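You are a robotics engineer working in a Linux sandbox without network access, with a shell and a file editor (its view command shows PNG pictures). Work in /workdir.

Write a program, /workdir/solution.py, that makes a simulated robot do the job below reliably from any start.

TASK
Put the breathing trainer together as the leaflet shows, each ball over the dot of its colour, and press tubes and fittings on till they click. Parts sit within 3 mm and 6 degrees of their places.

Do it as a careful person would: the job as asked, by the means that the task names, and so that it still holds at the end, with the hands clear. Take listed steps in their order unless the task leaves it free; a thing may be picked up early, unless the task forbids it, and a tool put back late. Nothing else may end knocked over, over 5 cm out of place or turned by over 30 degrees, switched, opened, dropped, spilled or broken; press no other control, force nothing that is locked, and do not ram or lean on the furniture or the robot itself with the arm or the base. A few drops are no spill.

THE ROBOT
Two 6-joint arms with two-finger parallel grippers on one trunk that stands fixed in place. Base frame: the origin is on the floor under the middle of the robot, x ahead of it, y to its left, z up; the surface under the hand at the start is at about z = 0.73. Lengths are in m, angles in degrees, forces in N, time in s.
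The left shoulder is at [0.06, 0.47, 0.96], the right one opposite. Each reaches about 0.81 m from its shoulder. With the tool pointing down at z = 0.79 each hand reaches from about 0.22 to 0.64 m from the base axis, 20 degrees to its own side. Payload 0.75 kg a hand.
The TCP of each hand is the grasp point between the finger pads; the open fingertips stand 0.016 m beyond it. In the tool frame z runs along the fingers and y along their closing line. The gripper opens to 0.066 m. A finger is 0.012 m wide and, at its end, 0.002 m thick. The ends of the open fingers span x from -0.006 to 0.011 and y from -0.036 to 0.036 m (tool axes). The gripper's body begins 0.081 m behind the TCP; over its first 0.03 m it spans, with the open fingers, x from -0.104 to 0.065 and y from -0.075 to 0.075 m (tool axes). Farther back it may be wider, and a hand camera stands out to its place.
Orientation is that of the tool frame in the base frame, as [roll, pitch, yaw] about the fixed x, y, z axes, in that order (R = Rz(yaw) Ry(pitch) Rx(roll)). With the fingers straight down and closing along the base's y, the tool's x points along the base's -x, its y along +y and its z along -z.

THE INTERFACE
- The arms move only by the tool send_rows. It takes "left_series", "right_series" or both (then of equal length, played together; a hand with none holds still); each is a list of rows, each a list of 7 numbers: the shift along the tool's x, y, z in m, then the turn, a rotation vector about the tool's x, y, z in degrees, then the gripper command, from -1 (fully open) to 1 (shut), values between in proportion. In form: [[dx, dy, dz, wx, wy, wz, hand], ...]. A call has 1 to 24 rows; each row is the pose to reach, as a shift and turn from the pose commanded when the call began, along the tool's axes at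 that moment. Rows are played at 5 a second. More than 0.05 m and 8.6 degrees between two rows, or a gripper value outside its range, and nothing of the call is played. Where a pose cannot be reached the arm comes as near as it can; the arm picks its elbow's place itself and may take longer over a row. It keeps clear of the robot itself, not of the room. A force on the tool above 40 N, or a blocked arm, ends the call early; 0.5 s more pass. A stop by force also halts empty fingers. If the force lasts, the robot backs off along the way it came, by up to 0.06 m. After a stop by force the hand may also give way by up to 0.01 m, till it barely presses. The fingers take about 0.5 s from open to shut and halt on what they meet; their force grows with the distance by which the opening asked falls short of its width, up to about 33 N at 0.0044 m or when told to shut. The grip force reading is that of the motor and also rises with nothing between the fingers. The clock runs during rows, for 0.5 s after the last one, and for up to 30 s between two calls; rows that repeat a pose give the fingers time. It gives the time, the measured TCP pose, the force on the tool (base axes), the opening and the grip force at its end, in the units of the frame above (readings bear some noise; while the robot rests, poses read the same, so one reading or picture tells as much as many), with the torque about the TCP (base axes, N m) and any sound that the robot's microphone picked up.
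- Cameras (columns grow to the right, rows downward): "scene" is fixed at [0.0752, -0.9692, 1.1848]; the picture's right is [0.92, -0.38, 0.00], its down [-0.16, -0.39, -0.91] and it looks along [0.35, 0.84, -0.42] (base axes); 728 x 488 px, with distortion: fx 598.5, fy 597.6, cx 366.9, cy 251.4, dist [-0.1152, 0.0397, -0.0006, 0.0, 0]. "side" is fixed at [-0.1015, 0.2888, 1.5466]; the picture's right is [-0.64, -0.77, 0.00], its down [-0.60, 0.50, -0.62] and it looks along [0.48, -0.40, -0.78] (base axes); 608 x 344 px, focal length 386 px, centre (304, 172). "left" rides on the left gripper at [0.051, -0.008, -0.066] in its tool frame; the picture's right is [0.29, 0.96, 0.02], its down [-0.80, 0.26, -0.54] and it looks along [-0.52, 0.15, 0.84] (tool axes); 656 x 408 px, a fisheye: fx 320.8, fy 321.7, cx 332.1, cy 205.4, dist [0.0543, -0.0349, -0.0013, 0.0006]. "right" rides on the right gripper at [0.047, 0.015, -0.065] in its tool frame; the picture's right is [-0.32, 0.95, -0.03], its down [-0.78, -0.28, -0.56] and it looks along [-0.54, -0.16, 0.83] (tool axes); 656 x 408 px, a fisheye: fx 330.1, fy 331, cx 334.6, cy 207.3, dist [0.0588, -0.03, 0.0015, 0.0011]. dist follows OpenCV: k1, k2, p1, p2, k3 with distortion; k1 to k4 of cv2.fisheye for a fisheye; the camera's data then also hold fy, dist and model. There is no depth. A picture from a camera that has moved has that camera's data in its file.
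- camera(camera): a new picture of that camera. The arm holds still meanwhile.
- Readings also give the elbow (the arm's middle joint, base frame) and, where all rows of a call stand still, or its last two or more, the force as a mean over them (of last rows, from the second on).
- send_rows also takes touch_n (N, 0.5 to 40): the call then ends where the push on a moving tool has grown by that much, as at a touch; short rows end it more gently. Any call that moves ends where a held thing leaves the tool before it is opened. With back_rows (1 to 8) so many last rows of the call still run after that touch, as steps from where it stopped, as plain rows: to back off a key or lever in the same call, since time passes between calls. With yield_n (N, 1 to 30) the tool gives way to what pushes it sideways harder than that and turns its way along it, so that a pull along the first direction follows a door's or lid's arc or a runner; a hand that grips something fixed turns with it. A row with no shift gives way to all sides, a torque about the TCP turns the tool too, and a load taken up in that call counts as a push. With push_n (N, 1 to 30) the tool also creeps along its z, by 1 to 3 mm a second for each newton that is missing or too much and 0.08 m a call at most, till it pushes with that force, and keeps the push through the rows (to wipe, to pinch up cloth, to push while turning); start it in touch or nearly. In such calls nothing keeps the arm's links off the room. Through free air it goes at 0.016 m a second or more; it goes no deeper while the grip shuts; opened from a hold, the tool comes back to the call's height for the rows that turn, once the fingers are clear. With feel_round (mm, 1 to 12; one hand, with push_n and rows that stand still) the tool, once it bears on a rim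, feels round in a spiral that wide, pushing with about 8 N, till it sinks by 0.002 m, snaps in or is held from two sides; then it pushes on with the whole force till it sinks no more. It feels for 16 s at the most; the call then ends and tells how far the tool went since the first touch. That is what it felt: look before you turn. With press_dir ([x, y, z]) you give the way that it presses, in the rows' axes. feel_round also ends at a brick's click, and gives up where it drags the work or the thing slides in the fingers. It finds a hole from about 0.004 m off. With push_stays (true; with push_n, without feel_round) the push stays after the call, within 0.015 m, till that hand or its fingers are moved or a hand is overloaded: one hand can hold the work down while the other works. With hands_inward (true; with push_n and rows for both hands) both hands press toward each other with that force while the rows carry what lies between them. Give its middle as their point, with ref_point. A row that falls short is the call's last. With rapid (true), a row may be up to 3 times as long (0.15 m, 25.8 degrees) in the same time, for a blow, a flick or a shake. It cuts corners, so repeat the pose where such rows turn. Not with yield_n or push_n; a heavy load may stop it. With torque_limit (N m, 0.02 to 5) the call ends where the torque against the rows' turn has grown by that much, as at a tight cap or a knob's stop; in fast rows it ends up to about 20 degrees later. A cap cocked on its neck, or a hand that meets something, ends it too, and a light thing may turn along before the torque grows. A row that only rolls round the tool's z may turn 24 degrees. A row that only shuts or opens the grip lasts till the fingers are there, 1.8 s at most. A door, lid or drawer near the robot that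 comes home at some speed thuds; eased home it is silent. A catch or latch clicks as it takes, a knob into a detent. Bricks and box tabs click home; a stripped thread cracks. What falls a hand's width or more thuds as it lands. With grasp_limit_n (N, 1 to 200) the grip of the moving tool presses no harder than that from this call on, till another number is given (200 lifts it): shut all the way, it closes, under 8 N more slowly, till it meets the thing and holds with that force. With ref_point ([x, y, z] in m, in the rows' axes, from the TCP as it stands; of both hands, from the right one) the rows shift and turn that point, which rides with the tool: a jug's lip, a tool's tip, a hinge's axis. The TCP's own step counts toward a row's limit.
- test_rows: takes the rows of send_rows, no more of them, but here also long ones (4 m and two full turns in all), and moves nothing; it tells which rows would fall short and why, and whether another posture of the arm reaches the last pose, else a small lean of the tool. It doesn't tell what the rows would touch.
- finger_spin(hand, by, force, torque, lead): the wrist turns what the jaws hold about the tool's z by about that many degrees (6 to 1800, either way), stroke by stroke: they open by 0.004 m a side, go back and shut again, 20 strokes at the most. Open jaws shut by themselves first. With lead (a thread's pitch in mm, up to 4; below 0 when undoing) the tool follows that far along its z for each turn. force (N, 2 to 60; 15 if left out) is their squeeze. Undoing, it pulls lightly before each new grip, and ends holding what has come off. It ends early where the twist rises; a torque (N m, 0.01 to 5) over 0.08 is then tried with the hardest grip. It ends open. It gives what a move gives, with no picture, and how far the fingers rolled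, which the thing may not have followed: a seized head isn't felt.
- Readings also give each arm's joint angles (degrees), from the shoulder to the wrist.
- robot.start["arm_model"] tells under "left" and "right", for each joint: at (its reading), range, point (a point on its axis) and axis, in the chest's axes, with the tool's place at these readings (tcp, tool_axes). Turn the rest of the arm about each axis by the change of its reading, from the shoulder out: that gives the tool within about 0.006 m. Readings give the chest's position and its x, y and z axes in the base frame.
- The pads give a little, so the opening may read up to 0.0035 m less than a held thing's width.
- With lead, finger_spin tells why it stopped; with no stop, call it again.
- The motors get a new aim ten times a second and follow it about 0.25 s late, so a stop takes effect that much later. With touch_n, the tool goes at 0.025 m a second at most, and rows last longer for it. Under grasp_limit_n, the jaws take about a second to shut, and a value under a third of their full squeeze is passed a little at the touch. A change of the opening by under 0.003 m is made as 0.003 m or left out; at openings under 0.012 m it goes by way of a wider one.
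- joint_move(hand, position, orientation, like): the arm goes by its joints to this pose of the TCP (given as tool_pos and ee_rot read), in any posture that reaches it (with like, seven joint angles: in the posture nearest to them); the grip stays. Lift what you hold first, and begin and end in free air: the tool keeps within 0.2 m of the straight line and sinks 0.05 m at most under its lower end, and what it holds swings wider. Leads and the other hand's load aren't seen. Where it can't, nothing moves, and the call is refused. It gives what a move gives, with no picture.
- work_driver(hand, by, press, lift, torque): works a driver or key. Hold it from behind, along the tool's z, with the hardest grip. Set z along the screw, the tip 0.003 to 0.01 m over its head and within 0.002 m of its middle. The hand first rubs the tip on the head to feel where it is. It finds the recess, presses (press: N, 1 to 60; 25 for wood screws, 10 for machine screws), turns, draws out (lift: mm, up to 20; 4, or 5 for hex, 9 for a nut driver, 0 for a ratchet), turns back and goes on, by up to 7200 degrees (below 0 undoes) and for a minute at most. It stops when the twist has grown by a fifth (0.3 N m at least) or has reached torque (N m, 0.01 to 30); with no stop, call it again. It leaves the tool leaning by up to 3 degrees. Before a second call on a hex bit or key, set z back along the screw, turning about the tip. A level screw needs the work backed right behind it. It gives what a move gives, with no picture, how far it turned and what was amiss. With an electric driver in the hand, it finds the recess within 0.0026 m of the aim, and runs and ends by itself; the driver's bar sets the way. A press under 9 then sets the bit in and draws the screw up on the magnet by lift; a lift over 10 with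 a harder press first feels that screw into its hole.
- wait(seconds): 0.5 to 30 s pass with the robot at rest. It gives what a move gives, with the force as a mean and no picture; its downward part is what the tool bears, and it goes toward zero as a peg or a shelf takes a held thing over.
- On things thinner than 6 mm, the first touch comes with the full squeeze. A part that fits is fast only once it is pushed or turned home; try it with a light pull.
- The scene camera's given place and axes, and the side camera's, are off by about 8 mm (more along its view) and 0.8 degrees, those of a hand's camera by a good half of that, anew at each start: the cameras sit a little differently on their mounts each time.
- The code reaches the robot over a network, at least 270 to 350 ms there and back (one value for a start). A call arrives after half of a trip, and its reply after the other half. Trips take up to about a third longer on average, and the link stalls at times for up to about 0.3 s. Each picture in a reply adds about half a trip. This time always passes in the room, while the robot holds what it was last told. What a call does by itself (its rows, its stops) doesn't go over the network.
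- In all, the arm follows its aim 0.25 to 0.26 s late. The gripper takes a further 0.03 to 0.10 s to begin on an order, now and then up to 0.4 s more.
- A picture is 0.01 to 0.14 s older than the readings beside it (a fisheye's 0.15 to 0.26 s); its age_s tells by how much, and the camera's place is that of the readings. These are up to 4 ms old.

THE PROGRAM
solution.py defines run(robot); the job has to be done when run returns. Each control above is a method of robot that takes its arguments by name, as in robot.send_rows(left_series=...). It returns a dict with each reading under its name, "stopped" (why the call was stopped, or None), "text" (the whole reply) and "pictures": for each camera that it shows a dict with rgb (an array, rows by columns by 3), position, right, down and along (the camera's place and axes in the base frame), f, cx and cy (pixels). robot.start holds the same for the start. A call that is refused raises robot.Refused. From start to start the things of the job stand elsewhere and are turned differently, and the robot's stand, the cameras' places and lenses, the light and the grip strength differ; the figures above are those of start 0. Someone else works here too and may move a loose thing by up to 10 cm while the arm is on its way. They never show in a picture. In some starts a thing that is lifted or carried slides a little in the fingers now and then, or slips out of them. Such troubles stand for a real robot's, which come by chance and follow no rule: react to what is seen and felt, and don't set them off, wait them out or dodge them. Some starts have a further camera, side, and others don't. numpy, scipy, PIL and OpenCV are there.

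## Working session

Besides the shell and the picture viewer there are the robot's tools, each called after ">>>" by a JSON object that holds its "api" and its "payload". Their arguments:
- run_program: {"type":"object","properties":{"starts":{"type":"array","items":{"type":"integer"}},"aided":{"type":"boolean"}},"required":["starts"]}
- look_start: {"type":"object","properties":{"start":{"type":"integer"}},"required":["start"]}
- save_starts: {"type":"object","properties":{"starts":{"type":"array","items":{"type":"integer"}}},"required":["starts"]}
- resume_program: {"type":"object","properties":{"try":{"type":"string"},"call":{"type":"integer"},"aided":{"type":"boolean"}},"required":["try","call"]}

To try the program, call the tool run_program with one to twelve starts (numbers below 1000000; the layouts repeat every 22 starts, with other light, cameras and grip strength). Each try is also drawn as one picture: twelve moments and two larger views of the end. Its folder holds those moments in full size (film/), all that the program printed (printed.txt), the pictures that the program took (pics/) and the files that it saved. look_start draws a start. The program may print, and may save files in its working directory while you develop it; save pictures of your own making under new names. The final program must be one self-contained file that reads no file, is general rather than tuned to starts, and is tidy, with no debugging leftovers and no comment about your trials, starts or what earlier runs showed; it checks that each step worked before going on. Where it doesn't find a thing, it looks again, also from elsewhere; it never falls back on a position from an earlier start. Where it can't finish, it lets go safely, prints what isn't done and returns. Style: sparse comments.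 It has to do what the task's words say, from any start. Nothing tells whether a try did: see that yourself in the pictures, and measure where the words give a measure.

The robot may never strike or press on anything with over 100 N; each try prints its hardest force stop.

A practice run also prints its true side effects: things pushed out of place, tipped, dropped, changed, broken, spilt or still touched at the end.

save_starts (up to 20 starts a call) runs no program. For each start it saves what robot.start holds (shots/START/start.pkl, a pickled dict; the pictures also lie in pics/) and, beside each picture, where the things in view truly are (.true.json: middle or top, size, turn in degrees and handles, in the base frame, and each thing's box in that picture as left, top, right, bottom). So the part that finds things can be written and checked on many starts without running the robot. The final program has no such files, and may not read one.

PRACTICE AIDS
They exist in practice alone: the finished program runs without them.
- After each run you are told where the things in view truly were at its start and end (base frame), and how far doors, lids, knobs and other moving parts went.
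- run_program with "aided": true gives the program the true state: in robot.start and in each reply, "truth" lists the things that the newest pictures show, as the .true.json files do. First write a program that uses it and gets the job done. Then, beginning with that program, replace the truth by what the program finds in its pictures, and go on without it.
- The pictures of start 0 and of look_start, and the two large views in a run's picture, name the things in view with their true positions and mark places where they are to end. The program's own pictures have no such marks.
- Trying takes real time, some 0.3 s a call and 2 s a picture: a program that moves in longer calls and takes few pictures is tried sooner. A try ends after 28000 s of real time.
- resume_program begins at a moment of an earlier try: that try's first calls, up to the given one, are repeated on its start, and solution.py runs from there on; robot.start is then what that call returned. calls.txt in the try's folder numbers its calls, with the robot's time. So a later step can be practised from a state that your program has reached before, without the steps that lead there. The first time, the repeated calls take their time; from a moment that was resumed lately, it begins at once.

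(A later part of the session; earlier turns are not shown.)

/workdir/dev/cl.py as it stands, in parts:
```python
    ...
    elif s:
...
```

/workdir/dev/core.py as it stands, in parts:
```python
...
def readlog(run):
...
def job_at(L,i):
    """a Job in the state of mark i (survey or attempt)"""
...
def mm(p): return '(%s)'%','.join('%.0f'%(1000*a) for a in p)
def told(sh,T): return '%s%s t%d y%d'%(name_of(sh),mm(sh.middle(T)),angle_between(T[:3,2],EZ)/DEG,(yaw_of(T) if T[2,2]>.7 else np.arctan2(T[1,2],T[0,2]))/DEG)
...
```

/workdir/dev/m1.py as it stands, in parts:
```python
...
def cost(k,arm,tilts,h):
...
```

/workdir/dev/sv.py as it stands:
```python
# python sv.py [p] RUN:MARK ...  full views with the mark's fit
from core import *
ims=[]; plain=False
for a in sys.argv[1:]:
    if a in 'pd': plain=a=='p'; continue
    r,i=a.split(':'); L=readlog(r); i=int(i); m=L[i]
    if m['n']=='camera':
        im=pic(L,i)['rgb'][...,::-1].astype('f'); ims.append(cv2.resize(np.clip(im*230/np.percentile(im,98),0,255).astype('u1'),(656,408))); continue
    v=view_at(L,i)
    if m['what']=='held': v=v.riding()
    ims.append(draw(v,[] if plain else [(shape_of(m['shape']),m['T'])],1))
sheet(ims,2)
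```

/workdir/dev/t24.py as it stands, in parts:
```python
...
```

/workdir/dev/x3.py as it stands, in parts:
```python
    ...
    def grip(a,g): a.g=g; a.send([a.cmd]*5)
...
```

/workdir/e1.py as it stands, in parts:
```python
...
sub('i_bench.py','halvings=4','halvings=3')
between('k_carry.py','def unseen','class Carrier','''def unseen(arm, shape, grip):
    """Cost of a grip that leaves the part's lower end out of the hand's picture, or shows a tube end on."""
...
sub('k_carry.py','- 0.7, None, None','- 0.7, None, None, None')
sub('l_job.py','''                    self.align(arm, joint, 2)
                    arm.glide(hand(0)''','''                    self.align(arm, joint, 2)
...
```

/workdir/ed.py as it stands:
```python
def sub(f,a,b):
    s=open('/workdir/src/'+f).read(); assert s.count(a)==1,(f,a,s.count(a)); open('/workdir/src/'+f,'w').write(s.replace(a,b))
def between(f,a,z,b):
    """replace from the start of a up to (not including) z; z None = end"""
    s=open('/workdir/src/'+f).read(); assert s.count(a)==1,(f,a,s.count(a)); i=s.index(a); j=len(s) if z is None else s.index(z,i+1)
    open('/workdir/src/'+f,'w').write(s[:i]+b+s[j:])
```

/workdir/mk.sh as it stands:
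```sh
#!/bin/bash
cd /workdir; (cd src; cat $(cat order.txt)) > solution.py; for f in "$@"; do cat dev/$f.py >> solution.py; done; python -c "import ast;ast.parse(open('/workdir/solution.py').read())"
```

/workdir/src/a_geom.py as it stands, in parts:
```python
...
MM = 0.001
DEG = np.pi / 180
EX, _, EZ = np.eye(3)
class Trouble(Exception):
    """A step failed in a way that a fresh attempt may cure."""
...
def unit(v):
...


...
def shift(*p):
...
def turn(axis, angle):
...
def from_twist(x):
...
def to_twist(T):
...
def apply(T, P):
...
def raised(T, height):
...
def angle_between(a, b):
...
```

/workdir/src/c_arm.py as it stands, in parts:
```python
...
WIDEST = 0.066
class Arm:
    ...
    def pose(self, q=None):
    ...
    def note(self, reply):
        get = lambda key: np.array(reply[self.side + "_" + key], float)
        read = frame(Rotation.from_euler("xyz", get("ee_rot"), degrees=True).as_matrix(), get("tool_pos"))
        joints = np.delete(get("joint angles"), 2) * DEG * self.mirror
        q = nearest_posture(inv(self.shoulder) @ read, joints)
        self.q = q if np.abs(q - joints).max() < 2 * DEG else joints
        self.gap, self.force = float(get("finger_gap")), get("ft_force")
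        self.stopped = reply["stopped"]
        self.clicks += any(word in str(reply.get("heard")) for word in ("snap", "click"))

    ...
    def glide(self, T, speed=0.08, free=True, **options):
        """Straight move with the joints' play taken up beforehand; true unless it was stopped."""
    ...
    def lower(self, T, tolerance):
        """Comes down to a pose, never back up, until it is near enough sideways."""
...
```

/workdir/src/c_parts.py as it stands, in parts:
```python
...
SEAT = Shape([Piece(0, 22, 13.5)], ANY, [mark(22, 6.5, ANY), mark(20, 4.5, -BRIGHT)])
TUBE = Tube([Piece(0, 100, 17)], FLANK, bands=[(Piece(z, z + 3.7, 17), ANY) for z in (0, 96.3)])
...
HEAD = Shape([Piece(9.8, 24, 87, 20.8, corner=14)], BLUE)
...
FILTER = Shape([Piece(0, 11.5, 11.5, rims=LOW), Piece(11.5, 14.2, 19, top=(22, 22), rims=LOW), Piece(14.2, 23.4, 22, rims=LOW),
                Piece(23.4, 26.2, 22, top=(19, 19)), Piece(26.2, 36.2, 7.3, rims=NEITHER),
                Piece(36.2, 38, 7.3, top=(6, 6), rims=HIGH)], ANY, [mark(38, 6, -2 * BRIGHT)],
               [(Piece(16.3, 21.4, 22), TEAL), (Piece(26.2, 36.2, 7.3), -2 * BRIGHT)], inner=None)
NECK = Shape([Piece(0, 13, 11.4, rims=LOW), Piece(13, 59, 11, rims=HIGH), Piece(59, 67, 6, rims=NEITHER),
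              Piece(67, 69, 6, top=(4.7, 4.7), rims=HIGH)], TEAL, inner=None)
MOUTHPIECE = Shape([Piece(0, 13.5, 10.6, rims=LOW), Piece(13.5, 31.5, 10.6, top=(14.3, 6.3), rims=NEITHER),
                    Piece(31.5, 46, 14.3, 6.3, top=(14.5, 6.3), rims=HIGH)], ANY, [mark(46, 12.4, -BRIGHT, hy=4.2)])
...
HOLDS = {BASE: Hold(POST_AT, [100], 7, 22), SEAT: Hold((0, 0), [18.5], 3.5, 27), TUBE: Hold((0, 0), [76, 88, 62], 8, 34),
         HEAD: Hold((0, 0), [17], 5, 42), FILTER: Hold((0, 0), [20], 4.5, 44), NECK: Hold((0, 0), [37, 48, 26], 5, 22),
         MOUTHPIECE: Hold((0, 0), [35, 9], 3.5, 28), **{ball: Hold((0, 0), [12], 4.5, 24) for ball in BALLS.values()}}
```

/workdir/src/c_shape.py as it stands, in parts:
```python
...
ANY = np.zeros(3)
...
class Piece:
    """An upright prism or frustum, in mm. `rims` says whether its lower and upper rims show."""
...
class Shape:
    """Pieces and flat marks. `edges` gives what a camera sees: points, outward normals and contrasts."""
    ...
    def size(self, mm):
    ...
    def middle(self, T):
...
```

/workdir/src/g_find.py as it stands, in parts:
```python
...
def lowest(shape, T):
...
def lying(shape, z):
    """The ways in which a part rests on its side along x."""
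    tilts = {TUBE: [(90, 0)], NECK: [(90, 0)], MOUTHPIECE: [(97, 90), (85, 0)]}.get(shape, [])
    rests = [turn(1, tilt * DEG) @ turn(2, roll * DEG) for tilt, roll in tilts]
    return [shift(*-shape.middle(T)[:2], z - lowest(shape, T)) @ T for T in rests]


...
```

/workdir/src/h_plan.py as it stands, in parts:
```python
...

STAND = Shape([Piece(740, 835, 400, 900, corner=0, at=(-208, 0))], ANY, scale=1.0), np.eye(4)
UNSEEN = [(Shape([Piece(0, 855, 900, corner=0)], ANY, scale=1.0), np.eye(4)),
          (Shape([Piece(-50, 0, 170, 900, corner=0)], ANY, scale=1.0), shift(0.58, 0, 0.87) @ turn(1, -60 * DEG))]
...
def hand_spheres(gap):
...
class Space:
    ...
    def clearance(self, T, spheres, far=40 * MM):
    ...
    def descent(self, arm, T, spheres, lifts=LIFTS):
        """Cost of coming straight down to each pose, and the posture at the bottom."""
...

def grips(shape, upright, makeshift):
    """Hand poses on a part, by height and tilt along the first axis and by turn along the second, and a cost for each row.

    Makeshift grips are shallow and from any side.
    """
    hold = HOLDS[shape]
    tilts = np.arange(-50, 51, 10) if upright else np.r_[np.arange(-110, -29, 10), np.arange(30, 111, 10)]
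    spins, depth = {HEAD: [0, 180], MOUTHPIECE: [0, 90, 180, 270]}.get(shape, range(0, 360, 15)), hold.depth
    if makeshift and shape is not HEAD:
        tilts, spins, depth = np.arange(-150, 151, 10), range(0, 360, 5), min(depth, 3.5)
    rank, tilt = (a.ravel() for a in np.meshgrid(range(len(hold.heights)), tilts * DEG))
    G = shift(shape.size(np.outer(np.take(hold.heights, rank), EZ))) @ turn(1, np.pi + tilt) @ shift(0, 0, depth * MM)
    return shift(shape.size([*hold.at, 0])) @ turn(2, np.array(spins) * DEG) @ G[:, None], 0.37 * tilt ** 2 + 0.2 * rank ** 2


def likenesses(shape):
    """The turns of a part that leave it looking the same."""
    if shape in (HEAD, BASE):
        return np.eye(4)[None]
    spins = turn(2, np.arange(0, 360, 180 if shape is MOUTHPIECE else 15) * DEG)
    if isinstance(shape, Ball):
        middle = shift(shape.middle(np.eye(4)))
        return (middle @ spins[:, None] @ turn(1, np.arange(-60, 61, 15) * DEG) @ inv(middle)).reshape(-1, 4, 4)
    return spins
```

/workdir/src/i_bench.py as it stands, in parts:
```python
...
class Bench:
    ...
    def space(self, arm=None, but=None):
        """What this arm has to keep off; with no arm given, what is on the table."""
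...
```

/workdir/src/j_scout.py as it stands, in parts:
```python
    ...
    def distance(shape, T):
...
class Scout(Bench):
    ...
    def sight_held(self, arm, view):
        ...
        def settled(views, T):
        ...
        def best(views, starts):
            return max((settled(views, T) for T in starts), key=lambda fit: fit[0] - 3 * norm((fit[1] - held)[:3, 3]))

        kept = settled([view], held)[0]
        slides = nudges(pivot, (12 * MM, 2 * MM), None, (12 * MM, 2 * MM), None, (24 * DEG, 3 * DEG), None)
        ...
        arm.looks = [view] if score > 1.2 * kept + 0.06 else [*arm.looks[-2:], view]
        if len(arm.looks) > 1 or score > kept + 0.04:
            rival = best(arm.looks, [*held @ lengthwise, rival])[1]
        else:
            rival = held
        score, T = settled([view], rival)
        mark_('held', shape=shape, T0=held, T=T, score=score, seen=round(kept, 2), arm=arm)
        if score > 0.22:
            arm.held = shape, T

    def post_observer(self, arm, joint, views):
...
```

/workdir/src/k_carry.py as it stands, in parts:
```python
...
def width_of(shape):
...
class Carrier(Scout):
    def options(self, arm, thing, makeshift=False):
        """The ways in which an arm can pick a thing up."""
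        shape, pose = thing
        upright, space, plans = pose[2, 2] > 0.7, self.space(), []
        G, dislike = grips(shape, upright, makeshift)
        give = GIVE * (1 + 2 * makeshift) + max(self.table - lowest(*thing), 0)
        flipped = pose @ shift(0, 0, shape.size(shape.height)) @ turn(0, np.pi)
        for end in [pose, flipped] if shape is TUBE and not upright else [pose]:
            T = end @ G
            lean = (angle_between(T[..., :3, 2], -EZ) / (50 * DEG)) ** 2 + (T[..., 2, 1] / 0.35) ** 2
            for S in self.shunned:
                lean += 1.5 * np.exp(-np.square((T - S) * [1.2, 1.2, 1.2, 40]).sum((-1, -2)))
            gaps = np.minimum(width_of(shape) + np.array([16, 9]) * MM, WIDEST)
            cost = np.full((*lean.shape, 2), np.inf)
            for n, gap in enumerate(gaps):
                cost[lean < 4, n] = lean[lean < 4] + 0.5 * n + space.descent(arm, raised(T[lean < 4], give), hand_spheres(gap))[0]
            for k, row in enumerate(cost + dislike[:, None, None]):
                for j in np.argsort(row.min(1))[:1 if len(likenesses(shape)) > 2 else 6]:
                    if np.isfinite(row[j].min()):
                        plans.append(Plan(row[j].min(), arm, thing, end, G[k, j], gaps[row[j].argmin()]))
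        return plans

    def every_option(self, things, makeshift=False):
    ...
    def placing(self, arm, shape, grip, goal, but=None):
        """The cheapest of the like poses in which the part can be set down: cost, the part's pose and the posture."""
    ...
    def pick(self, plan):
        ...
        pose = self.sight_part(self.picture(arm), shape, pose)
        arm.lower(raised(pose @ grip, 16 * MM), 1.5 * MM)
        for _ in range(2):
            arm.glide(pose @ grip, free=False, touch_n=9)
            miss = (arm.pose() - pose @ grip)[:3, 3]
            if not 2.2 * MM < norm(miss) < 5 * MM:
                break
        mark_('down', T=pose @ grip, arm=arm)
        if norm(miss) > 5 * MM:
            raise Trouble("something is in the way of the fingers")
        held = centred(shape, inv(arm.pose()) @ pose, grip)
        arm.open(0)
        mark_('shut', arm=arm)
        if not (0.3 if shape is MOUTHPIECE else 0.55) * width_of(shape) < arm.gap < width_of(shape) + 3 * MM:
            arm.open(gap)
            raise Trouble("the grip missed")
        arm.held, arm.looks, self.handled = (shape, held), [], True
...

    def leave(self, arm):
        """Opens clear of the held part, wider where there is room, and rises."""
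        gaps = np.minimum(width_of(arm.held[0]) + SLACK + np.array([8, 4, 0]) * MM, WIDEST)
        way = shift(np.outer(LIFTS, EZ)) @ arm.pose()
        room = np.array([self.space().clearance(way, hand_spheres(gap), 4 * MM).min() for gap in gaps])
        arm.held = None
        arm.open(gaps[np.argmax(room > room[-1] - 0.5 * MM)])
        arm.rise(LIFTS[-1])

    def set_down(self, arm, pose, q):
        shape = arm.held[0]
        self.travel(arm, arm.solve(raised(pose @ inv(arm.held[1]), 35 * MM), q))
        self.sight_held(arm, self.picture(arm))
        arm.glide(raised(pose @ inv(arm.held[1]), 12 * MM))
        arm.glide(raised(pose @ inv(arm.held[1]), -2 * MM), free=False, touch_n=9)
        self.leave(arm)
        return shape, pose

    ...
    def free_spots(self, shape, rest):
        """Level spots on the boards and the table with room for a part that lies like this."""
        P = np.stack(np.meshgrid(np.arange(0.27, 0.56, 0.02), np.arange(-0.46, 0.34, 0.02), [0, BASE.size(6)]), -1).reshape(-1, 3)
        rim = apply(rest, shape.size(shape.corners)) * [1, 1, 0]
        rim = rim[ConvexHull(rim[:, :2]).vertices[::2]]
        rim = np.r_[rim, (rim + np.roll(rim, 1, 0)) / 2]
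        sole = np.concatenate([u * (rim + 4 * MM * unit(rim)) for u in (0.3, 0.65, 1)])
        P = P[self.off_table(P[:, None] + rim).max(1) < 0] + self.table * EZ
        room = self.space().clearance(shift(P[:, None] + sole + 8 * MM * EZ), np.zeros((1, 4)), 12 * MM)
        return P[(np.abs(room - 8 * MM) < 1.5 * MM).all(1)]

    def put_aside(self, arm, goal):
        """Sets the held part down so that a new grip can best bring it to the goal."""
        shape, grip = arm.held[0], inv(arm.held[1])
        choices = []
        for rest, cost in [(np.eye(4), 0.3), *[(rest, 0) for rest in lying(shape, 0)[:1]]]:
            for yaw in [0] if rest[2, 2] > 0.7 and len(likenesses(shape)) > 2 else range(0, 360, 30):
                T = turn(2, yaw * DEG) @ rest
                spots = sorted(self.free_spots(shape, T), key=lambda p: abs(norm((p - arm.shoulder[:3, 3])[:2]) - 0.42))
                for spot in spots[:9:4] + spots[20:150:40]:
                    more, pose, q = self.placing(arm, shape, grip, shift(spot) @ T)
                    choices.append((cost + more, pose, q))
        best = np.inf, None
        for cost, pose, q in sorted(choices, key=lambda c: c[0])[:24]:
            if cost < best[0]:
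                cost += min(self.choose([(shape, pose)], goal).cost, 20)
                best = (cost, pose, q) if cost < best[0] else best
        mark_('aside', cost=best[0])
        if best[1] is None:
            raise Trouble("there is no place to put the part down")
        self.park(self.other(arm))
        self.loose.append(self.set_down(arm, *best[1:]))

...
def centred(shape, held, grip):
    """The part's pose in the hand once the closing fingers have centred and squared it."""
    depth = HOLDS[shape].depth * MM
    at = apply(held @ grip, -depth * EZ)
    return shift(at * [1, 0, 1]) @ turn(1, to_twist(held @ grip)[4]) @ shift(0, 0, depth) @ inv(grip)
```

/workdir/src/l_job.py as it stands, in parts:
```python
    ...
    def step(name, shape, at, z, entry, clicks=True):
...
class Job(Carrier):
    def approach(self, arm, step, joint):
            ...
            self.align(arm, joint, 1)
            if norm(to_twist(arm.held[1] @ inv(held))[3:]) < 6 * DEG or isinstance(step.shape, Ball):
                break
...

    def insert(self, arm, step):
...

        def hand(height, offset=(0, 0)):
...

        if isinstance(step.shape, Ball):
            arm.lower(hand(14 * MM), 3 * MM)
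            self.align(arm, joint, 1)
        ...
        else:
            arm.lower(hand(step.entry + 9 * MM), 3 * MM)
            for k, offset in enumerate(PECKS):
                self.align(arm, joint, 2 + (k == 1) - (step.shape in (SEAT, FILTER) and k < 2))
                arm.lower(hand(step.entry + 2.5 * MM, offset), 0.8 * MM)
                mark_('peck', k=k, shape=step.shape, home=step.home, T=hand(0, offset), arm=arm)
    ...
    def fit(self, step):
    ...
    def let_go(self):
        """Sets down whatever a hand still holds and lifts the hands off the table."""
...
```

View /workdir/tmp/a.png

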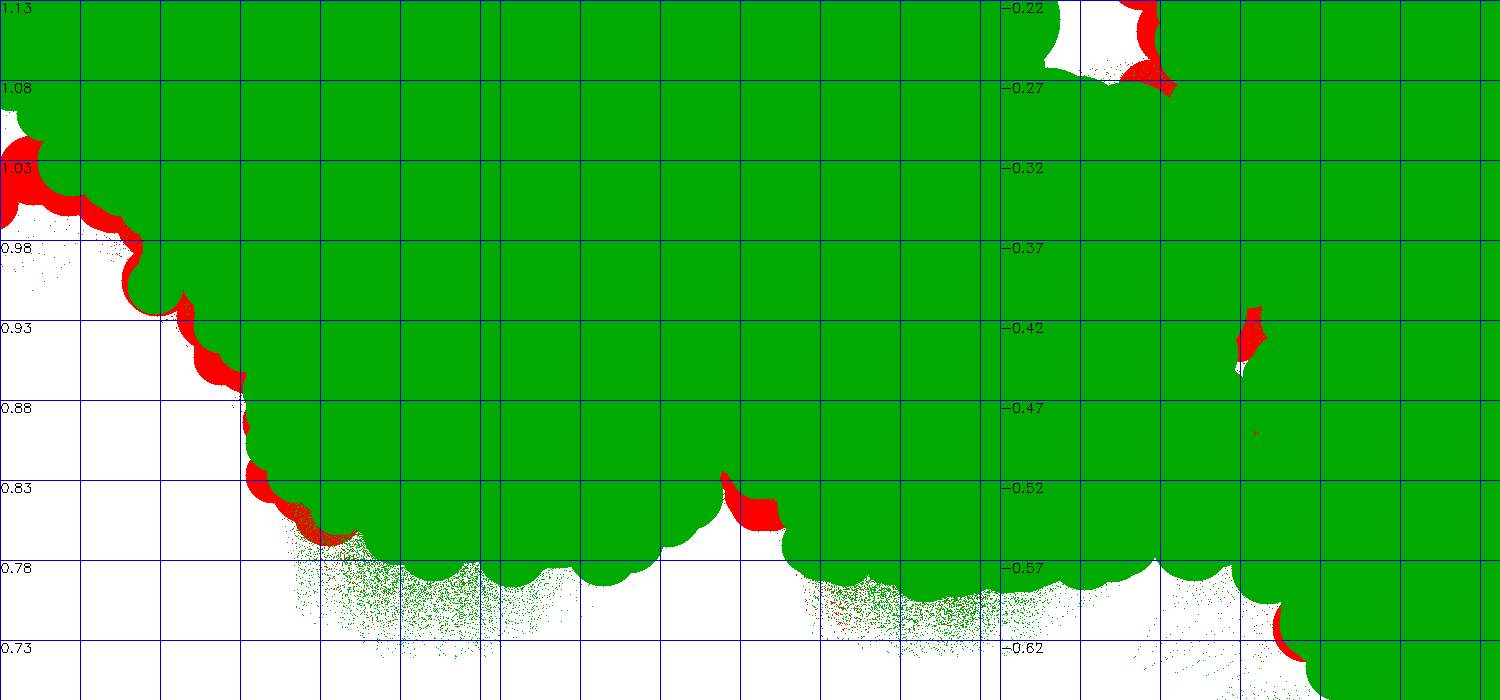

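```bash
cd /workdir/dev && cat > t39.py <<'E'
from t38 import *
from scipy.optimize import minimize
sp=hand_spheres(WIDEST); Q=np.r_[ok,bad]; y=np.r_[np.ones(len(ok)),-np.ones(len(bad))]; P=apply(a.pose(Q),sp[:,:3])/MM; keep=P[...,0].min(1)<240; print((~keep&(y<0)).sum()); P,y,Q=P[keep],y[keep],Q[keep]
def parts(x): return [Piece(600,x[1],400,900,corner=0,at=(x[0]-400,0)),Piece(800,x[4],x[2],x[3],corner=x[7],at=(60,-470)),Piece(800,x[6],x[5],at=(60,-470))]
def cl(x): return np.min([(p.distance(P)-sp[:,3]/MM).min(1) for p in parts(x)],0)
x0=np.array([185,835,100,100,905,60,1010,30.])
r=minimize(lambda x:(np.log1p(np.logaddexp(0,-y*cl(x)/3))*np.where(y<0,6,1)).sum()+(((x-x0)/15)**2).sum(),x0,method='Powell',options=dict(maxfev=500,xtol=.1)); print(r.x)
c=cl(r.x); print(np.percentile(c[y>0],[0,1,3,10]),np.percentile(c[y<0],[50,75,90,95,99,100]))
for k in np.argsort(-c*(y<0))[:14]: print((Q[k]/DEG).round().astype(int),mm(a.pose(Q[k])[:3,3]),[ (int((d:=p.distance(P[k])-sp[:,3]/MM).min()),mm(sp[d.argmin(),:3])) for p in parts(r.x)])
E
OMP_NUM_THREADS=1 python t39.py | tail -n +2
```

```text
0
[177.15 835.46 100.34  90.73 910.21  51.15 994.63  59.46]
[-24.06 -12.56  -7.28   0.44] [-9.8  -5.02 -1.52  0.11  6.11  8.7 ]
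[ 26 -31 160 -52 106  44] (131,-616,996) [(110, '(-17,60,-101)'), (35, '(-17,60,-101)'), (8, '(51,10,-85)')]
[-15 -34 149  23 102  92] (110,-396,958) [(100, '(-5,34,0)'), (25, '(-5,34,0)'), (8, '(-16,-36,-30)')]
[ -30  -28  148  -17   95 -168] (74,-554,932) [(81, '(5,-34,0)'), (6, '(5,-34,0)'), (7, '(-12,-44,-21)')]
[ 46   1 141  11  91  66] (82,-382,896) [(35, '(-5,34,0)'), (6, '(-5,-33,0)'), (12, '(-5,-34,0)')]
[ 13  -4 143 -19  74 124] (198,-507,860) [(32, '(5,-33,0)'), (5, '(-5,-34,0)'), (51, '(-17,-60,-101)')]
[ 50   9 146  22  92  71] (27,-376,899) [(22, '(-17,60,-101)'), (5, '(-90,-10,-122)'), (15, '(-19,-52,-40)')]
[ 11  -2 144 -19  99  -7] (127,-529,931) [(81, '(-90,10,-122)'), (12, '(-5,34,0)'), (4, '(6,37,-6)')]
[-43 -23 151  20  72 -38] (181,-489,880) [(29, '(-5,-34,0)'), (3, '(23,-37,-52)'), (14, '(51,10,-85)')]
[ -24   -5  145   14   65 -146] (207,-486,840) [(6, '(5,34,0)'), (1, '(-24,58,-52)'), (56, '(-27,62,-62)')]
[  4   9 142 -28  73 -21] (183,-560,841) [(3, '(-5,33,0)'), (1, '(30,62,-62)'), (54, '(30,62,-62)')]
[ 46   0 140  -1 100 -19] (107,-428,925) [(52, '(-90,-10,-122)'), (1, '(-5,-34,0)'), (8, '(5,33,0)')]
[ 35 -11 144 -10  68 117] (196,-416,860) [(31, '(5,-33,0)'), (1, '(2,-52,-40)'), (47, '(-17,-60,-101)')]
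[ 27 -50 165 -40  65  45] (204,-537,895) [(48, '(5,34,0)'), (0, '(30,62,-62)'), (2, '(51,10,-85)')]
[  8 -38 147  -9  92  61] (133,-490,937) [(87, '(-5,34,0)'), (13, '(-5,34,0)'), (0, '(13,-52,-40)')]
```

```bash
cd /workdir && python - <<'E'
from ed import *
between('h_plan.py','STAND = Shape(','UNSEEN = [','''STAND = Shape([Piece(740, 835, 400, 900, corner=0, at=(-214, 0)),
               *[Piece(835, 912, 104, 95, corner=55, at=(60, y)) for y in (-470, 470)],
               *[Piece(912, 1000, 56, at=(60, y)) for y in (-470, 470)]], ANY, scale=1.0), np.eye(4)
''')
sub('c_arm.py','self.stopped = reply["stopped"]','self.stopped = reply["stopped"] or "out of reach" in reply["text"]')
between('h_plan.py','def grips(shape, upright, makeshift):','def likenesses(','''def grips(shape, upright, makeshift):
    """Hand poses on a part, by height and tilt along the first axis and by turn along the second, and a cost for each row.

    Makeshift grips are shallow, from any side, and may be askew.
    """
    hold = HOLDS[shape]
    tilts = np.arange(-50, 51, 10) if upright else np.r_[np.arange(-110, -29, 10), np.arange(30, 111, 10)]
    spins, skews, depth = {HEAD: [0, 180], MOUTHPIECE: [0, 90, 180, 270]}.get(shape, range(0, 360, 15)), [0], hold.depth
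    if makeshift and shape is not HEAD:
        tilts, spins, skews, depth = range(-150, 151, 15), range(0, 360, 6), [-36, -18, 0, 18, 36], min(depth, 4)
    rank, tilt, skew = (a.ravel() for a in np.meshgrid(range(len(hold.heights)), np.radians(tilts), np.radians(skews)))
    G = shift(shape.size(np.outer(np.take(hold.heights, rank), EZ))) @ turn(0, skew) @ turn(1, np.pi + tilt)
    G = shift(shape.size([*hold.at, 0])) @ turn(2, np.radians(spins)) @ G[:, None] @ shift(0, 0, depth * MM)
    return G, 0.37 * tilt ** 2 + 0.2 * rank ** 2 + 10 * skew ** 2


''')
sub('k_carry.py','gaps = np.minimum(width_of(shape) + np.array([16, 9]) * MM, WIDEST)','gaps = np.minimum(width_of(shape) + np.array([16, 9] + [30] * makeshift) * MM, WIDEST)')
sub('k_carry.py','cost = np.full((*lean.shape, 2), np.inf)','cost = np.full((*lean.shape, len(gaps)), np.inf)')
between('k_carry.py','    return shift(at * [1, 0, 1]) @ turn(1',None,'''    T = turn(1, to_twist(held @ grip)[4]) @ shift(0, 0, depth) @ inv(grip)
    return from_twist(np.r_[at * [1, 0, 1], np.cross(T[:3, 2], unit(T[:3, 2] * [1, 0, 1]))]) @ T
''')
E
cd dev; python - <<'E'
from core import *
for r,i,sh in (('020_start238',528,TUBE),('020_start240',1029,MOUTHPIECE),('022_start253',533,TUBE)):
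    L=readlog(r); j=job_at(L,i); th=[t for t in j.loose if t[0] is sh]; t=time.time(); P=j.every_option(th,True); print(told(*th[0]),told(*j.fixtures[-1]),time.time()-t,len(P),[(p.arm.side,float(round(p.cost,1)),int(angle_between((p.pose@p.grip)[:3,2],-EZ)/DEG),int(np.arcsin(p.grip[2,1])/DEG),int(p.gap*1e3)) for p in P[:4]])
for r,i,sh in(('022_start242',794,NECK),('022_start254',801,MOUTHPIECE)):
    L=readlog(r); j=job_at(L,i); th=[t for t in j.loose if t[0] is sh]
    for m in(0,1): P=j.every_option(th,m); print(r,len(P),[float(round(p.cost,1)) for p in P[:3]])
E
python rep.py 022_start249 marks,truth 465 700 | grep -v "base . BASE" | cut -c1-150
```

```text
TUBE(686,235,755) t89 y54 LEAFLET(714,-24,872) t59 y-173 0.7573695182800293 139 [('left', 4.3, 28, 0, 48), ('left', 4.6, 29, 0, 48), ('left', 4.6, 28, 0, 48), ('left', 4.7, 29, 0, 48)]
MOUTHPIECE(264,-256,735) t99 y95 LEAFLET(689,-78,863) t59 y173 0.520928144454956 498 [('right', 1.3, 11, 0, 42), ('right', 1.3, 11, 0, 42), ('right', 1.6, 8, 0, 42), ('right', 1.6, 8, 0, 42)]
TUBE(643,37,748) t89 y70 LEAFLET(736,-177,866) t59 y-178 0.6054201126098633 9 [('left', 10.0, 51, -36, 62), ('left', 10.0, 51, 36, 62), ('left', 10.1, 51, -36, 62), ('left', 10.1, 51, 36, 62)]
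022_start242 2 [3.2, 3.5]
022_start242 94 [1.7, 2.3, 2.5]
022_start254 0 []
022_start254 234 [2.4, 2.4, 2.4]
466 attempt tube for the green ball 0 None 
467 choose 5.3
475 sight r TUBE 0.56 262.0 [0.1 0.2 3.6] [-0.1  0.1  0.5] TUBE(585,-20,749) t90 y-138
480 sight r TUBE 0.50 300.0 [-0.1 -0.2  0.1] [-0.1  0.1  0. ] TUBE(585,-21,749) t90 y-138
484 down [-1.9  5.1  4.6] lean 43
485 attempt tube for the green ball 1 something is in the way of the fingers ['fetch', 'pick']
530 stock yellow(433,-3,746) t0 y0; green(298,81,745) t0 y0; red(301,153,747) t0 y0; TUBE(585,-21,747) t90 y40; MOUTHPIECE(274,-344,744) t95 y-124; NE
531 choose 4.9
537 sight r TUBE 0.57 231.0 [-0.9  0.   1.6] [ 0.5 -0.6  0.4] TUBE(584,-21,748) t89 y-139
542 sight r TUBE 0.51 277.0 [ 0.2 -0.  -0. ] [ 0.  -0.  -0.1] TUBE(584,-21,748) t89 y-139
546 down [-1.1  4.4  3.4] lean 41
547 attempt tube for the green ball 2 something is in the way of the fingers ['fetch', 'pick']
592 stock green(299,81,746) t0 y0; yellow(433,-3,745) t0 y0; red(302,153,747) t0 y0; TUBE(585,-21,747) t90 y40; MOUTHPIECE(274,-344,744) t95 y-124; NE
593 choose 6.6
599 sight r TUBE 0.55 229.0 [0.6 0.6 1.6] [ 0.5 -0.6  0.2] TUBE(585,-21,749) t90 y-139
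604 sight r TUBE 0.53 208.0 [ 0.3 -0.2  0.2] [ 0.3 -0.4  0.1] TUBE(586,-21,749) t90 y-139
606   TRUTH send_rows leaflet(669,-272,863) t0 y-89
606 STOPPED stopped in row 4 (right hand): the force on the tool changed by as much as was asked; the 
607 down [-0.2  3.9  6.4] lean 33
608 attempt tube for the green ball 3 something is in the way of the fingers ['fetch', 'pick']
653 stock green(299,81,746) t0 y0; yellow(433,-3,746) t0 y0; red(301,153,747) t0 y0; TUBE(585,-21,746) t90 y40; MOUTHPIECE(274,-344,744) t95 y-124; NE
654 choose 6.9
660 sight r TUBE 0.56 230.0 [-0.7  0.2  2.6] [0.  0.  0.3] TUBE(584,-21,748) t90 y-139
665 sight r TUBE 0.50 288.0 [-0.   0.1  0.6] [ 0.2 -0.2  0.1] TUBE(584,-21,749) t90 y-138
670 down [-0.8  3.   2.5] lean 42
672 shut 33.1
673   TRUTH send_rows tube(590,-25,786) t90 y130
676 held r TUBE 0.46 0.46 [-0.4 -0.1  0.2] [0.3 0.2 0.5] 
677 aside 1.5
678   TRUTH send_rows tube(602,-14,1024) t71 y73
679   TRUTH joint_move tube(603,-13,1032) t70 y72
680   TRUTH send_rows tube(437,-210,874) t98 y-94
682   TRUTH send_rows tube(410,-219,785) t90 y-121
686 held r TUBE 0.55 0.55 [0.3 0.1 0.4] [-0.1  0.5 -0.1] 
687   TRUTH send_rows tube(411,-220,764) t88 y-126
688   TRUTH send_rows tube(413,-220,757) t80 y-140
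689   TRUTH send_rows tube(409,-226,755) t81 y-176
690   TRUTH send_rows tube(404,-243,748) t90 y65
691 choose 1.3
696 sight r TUBE 0.20 222.0 [ 0.2 -2.3  1.1] [ 0.5  0.7 -7.1] TUBE(410,-222,750) t90 y-37
697 attempt tube for the green ball 4 the part is no longer there ['fetch', 'pick', 'sight_part']
```

```bash
cd /workdir/dev; python cl.py 022_start249 476 485 | cut -c1-170;  python cl.py 022_start249 600 608| cut -c1-170; python cl.py 022_start249 682 691| cut -c1-170; python sv.py 022_start249:475 022_start249:604 022_start249:686 022_start249:696
```

```text
476 send r [  46   49   69  -37   26 -148] (557,-18,813) [-0.6 -0.5  1.2] TUBE 29(-98,-10,-138) LEAFLET 40(-5,23,0) []
477 join r [  44   53   69  -38   22 -148] (573,-36,777) [-1.9 -3.1  2.4] LEAFLET 5(-7,26,-6) TUBE 11(-5,-21,0) []
480 sight TUBE(585,-21,749) t90 y-138
481 send r [  44   55   68  -39   21 -147] (571,-34,761) [-4.4 -3.6  3.2] TUBE 3(-5,-21,0) LEAFLET 3(-10,29,-13) []
482 send r [  44   55   68  -41   21 -145] (571,-34,760) [0.9 0.9 1.3] TUBE 3(-5,-21,0) LEAFLET 3(-10,29,-13) []
483 send r [  44   57   68  -43   19 -142] (568,-31,747) [-4.2 -3.   4.4] TUBE 2(-5,21,0) LEAFLET 2(-10,29,-13) []
484 down (570,-36,743)
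600 send r [  45   54   55  -19   45 -164] (559,-28,811) [-3.9 -4.1  0.4] LEAFLET 33(-5,23,0) TUBE 42(-98,-10,-138) []
601 join r [  44   54   61  -22   37 -161] (561,-45,774) [0.3 1.2 1.8] LEAFLET 8(5,23,0) TUBE 9(-5,-21,0) []
604 sight TUBE(586,-21,749) t90 y-139
605 send r [  44   56   61  -23   35 -160] (561,-44,758) [0.9 1.2 1.5] LEAFLET 2(-5,23,0) TUBE 2(-5,-21,0) []
606 send r [  44   57   61  -25   33 -158] (561,-40,748) [ 1.4  1.4 -1.2] LEAFLET 1(-7,26,-6) TUBE 3(-5,21,0) ["stopped in row 4 (right hand): the force on the tool chang
607 down (561,-44,741)
682 send r [  19   50   73   30   88 -138] (426,-229,782) [0.5 0.1 1.3] BASE 56(-5,-18,0) B1 66(51,10,-85) []
683 join r [  19   50   73   30   88 -138] (426,-229,781) [0.6 0.6 1.7] BASE 55(-5,-18,0) B1 66(51,10,-85) []
687 send r [  19   53   72   31   87 -139] (427,-229,759) [-4.9 -1.5  2.7] BASE 44(-5,-18,0) B1 46(51,10,-85) []
688 send r [  19   54   71   31   86 -139] (428,-230,749) [-5.9 -3.4 10.9] B1 37(51,10,-85) BASE 43(-5,-18,0) []
689 send r [  19   54   72   31   86 -139] (428,-230,749) [-2.4 -0.9  0. ] B1 37(51,10,-85) BASE 39(-5,-25,0) []
690 send r [  19   46   72   31   92 -136] (428,-229,819) [-0.3  0.  -3. ] BASE 81(5,-25,0) LEAFLET 86(51,-10,-85) []
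```

View /workdir/tmp/a.png

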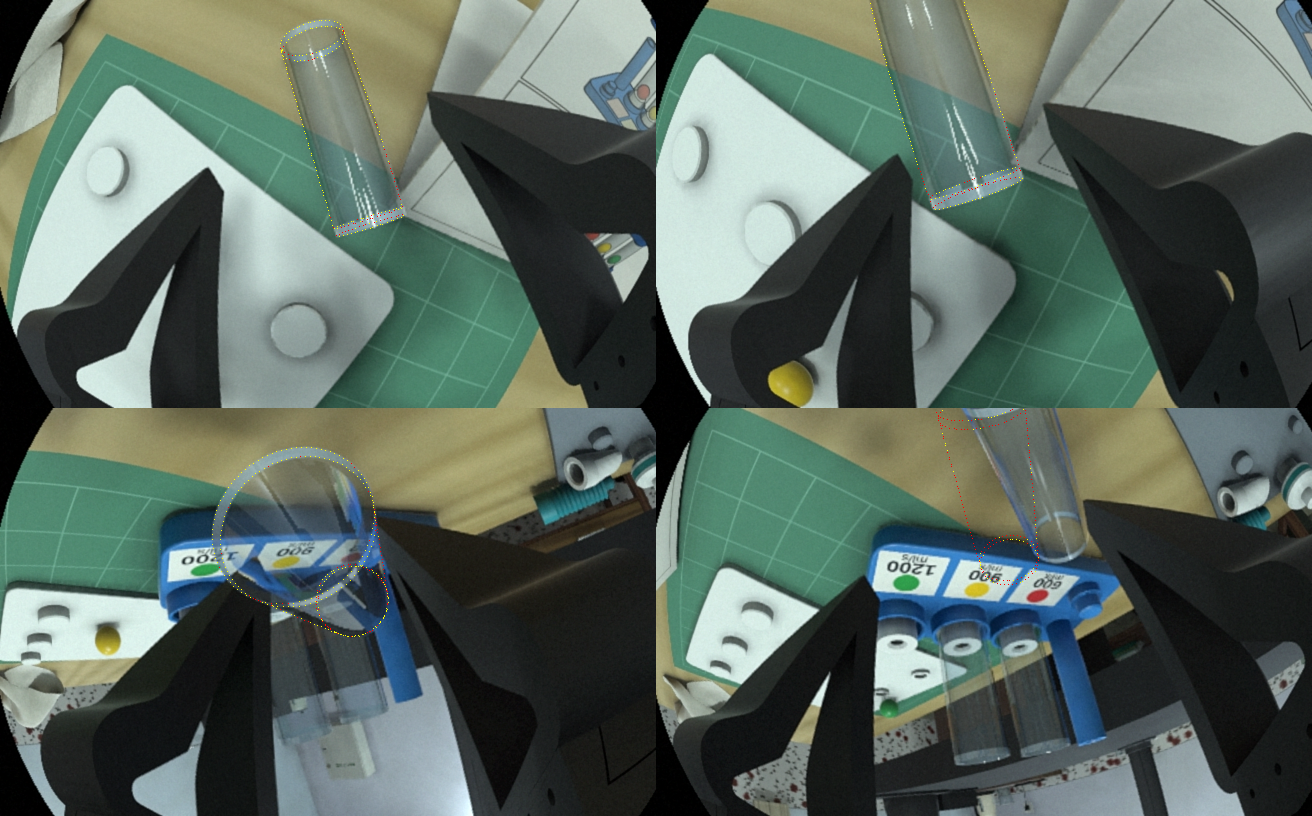

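```bash
cd /workdir && python - <<'E'
from ed import *
sub('k_carry.py','u * (rim + 4 * MM * unit(rim)) for u in (0.3, 0.65, 1)','u * (rim + 11 * MM * unit(rim)) for u in (0.25, 0.5, 0.75, 1)')
sub('k_carry.py','        if norm(miss) > 5 * MM:','        if norm(miss) > max(5, HOLDS[shape].depth) * MM:')
sub('k_carry.py','''            cost = np.full((*lean.shape, len(gaps)), np.inf)
            for n, gap in enumerate(gaps):
                cost[lean < 4, n] = lean[lean < 4] + 0.5 * n + space.descent(arm, raised(T[lean < 4], give), hand_spheres(gap))[0]
''','''            cost, fair = np.full((*lean.shape, len(gaps)), np.inf), lean < 4 + 3 * makeshift
            for n, gap in enumerate(gaps):
                cost[fair, n] = lean[fair] + 0.5 * n + space.descent(arm, raised(T[fair], give), hand_spheres(gap))[0]
''')
sub('k_carry.py','        arm.glide(raised(pose @ inv(arm.held[1]), 12 * MM))','        arm.glide(self.vetted(arm, raised(pose @ inv(arm.held[1]), 12 * MM)), speed=0.04)')
sub('k_carry.py','''    def leave(self, arm):''','''    def vetted(self, arm, T):
        """A pose near the hand's own, provided that there is room for the turn to it."""
        turned = norm(to_twist(inv(arm.pose()) @ T)[3:])
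        if turned > 25 * DEG or turned > 6 * DEG and self.space().clearance(T, hand_spheres(arm.gap)) < 0:
            raise Trouble("the part has turned in the fingers")
        return T

    def leave(self, arm):''')
sub('l_job.py','''        if isinstance(step.shape, Ball):
            arm.lower(hand(14 * MM), 3 * MM)''','''        if isinstance(step.shape, Ball):
            arm.lower(hand(14 * MM), 3 * MM)''')
sub('l_job.py','arm.lower(hand(step.entry + 9 * MM), 3 * MM)','arm.lower(self.vetted(arm, hand(step.entry + 9 * MM)), 3 * MM)')
sub('l_job.py','''                arm.lower(hand(step.entry + 2.5 * MM, offset), 0.8 * MM)''','''                self.vetted(arm, hand(2 * MM))
                arm.lower(hand(step.entry + 2.5 * MM, offset), 0.8 * MM)''')
sub('l_job.py',' < 6 * DEG or isinstance(step.shape, Ball):',' < 6 * DEG:')
sub('j_scout.py','''            return max((settled(views, T) for T in starts), key=lambda fit: fit[0] - 3 * norm((fit[1] - held)[:3, 3]))
''','''            return max((settled(views, T) for T in starts),
                       key=lambda fit: fit[0] - norm((fit[1] - held) * [0.05, 0.05, 0.05, 3]))
''')
sub('j_scout.py','''            arm.held = shape, T
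''','''            arm.held = shape, shift(shape.middle(T) - shape.middle(held)) @ held if isinstance(shape, Ball) else T
''')
E
cd dev; OMP_NUM_THREADS=1 python t24.py 0 022_start245 020_start250 022_start249 | tail -12; cat t12.py; cat rs.py
```

```text
126 0.21111111111111108
from core import *
from multiprocessing import Pool
cv2.setNumThreads(1)
def one(run):
    s=survey_of(run)
    if not s: return run
    views,table,B,X,L=s; t0=time.time()
    vs=[v.without([t for t in X if t[0] is LEAFLET]+[STAND,(BASE,B)]) for v in views]; F=[]
    for side in ('right','left'): F=find_parts([v for v in vs if v.arm.side==side],STOCK[side],table,AREAS[side],[(BASE,B)],F)
    out=run[-3:]+' n%d'%len(F)
    for nm,sh in KINDS.items():
        tr=truths(L,nm); out+=' |'
        for T in [T for s,T in F if s is sh]:
            near=best_views([v for v in vs if (v.arm.side=='right')==(sh in STOCK['right'])],sh,T); f=refine(near,sh,T)
            out+=' %d'%(100*(tube_score(near,T) if sh is TUBE else f.score))
            if not tr: continue
            t=min(tr,key=lambda t:norm(sh.middle(T)-t['centre'])); e=norm(sh.middle(T)-t['centre'])*1e3
            tilt=angle_between(T[:3,2],EZ)/DEG; dt=abs(tilt-t['tilt']) if sh is not TUBE else abs(abs(tilt-90)-abs(t['tilt']-90))
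            out+=('E%d'%e if e>11 else '')+('T%d/%d'%(tilt,t['tilt']) if (dt>5 or 10<t['tilt']<40) and not isinstance(sh,Ball) else '')
            if sh is HEAD: out+=' %s %.1f/%.1f'%(np.cos(t['yaw']*DEG-np.arctan2(T[1,0],T[0,0]))>0,legibility(near,T),legibility(near,T@turn(2,np.pi)))
    return out+' t%.0f'%(time.time()-t0)
for r in Pool(2).map(one,[r for r in surveys() if len(sys.argv)<2 or any(a in r for a in sys.argv[1:])]): print(r)
from core import *
import base64
L=readlog(sys.argv[1]); i=int(sys.argv[2]); m=dict(L[i]); assert 'things' in m
if len(sys.argv)>3: m['count']=int(sys.argv[3])
s=L[0]['r']; m['start']=dict(arm_model=s['arm_model'],pictures={k:dict(p,rgb=None) for k,p in s['pictures'].items()}); m['start']['chest position']=s['chest position']
print(L[0]['run'],'call',sum(e['n']!='mark' and 'refused' not in e for e in L[1:i]))
open('/workdir/dev/state.py','w').write('\nimport base64, pickle\nSTATE = pickle.loads(base64.b64decode(%r))\n'%base64.b64encode(pickle.dumps(m)))
```

```bash
cd /workdir && python - <<'E'
from ed import *
sub('g_find.py','''    tilts = {TUBE: [(90, 0)], NECK: [(90, 0)], MOUTHPIECE: [(97, 90), (85, 0)]}.get(shape, [])
''','''    tilts = {SEAT: [(90, 0)], TUBE: [(90, 0)], FILTER: [(54, 0), (137, 0)], NECK: [(90, 0)],
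             MOUTHPIECE: [(97, 90), (85, 0)]}.get(shape, [])
''')
sub('k_carry.py','''*[(rest, 0) for rest in lying(shape, 0)[:1]]]:''','''*[(rest, 3 * (shape in (SEAT, FILTER))) for rest in lying(shape, 0)[:1]]]:''')
E
cat > dev/x10.py <<'E'
_prep = Job.prepare
def _prepare(j):
    colours = _prep(j); rng = np.random.default_rng(int(j.table * 1e6))
    for shape, tilt in ((SEAT, 90), (SEAT, 100), (FILTER, rng.choice([60, 115]))):
        try:
            things = [t for t in j.loose if t[0] is shape]; rest = turn(1, tilt * DEG); rest = shift(*-shape.middle(rest)[:2], -lowest(shape, rest)) @ rest
            spots = j.free_spots(shape, rest); best = (np.inf,)
            for plan in j.every_option(things)[::2]:
                for _ in range(25):
                    c, pose, q = j.placing(plan.arm, shape, plan.grip, shift(spots[rng.integers(len(spots))] + 5 * MM * EZ) @ turn(2, rng.uniform(0, 6.3)) @ rest)
                    if c + plan.cost < best[0]: best = c + plan.cost, plan, pose, q
            j.pick(best[1]); j.set_down(best[1].arm, *best[2:]); print('laid', tilt, best[2][:3, 3])
        except (Trouble, IndexError) as e: print('vandal', e); j.let_go()
    return colours
Job.prepare = _prepare
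_leaflet = leaflet
def leaflet(c): return [s for s in _leaflet(c) if s.shape in (SEAT, FILTER)]
E
./mk.sh x10 log
```

```text
(no output)
```

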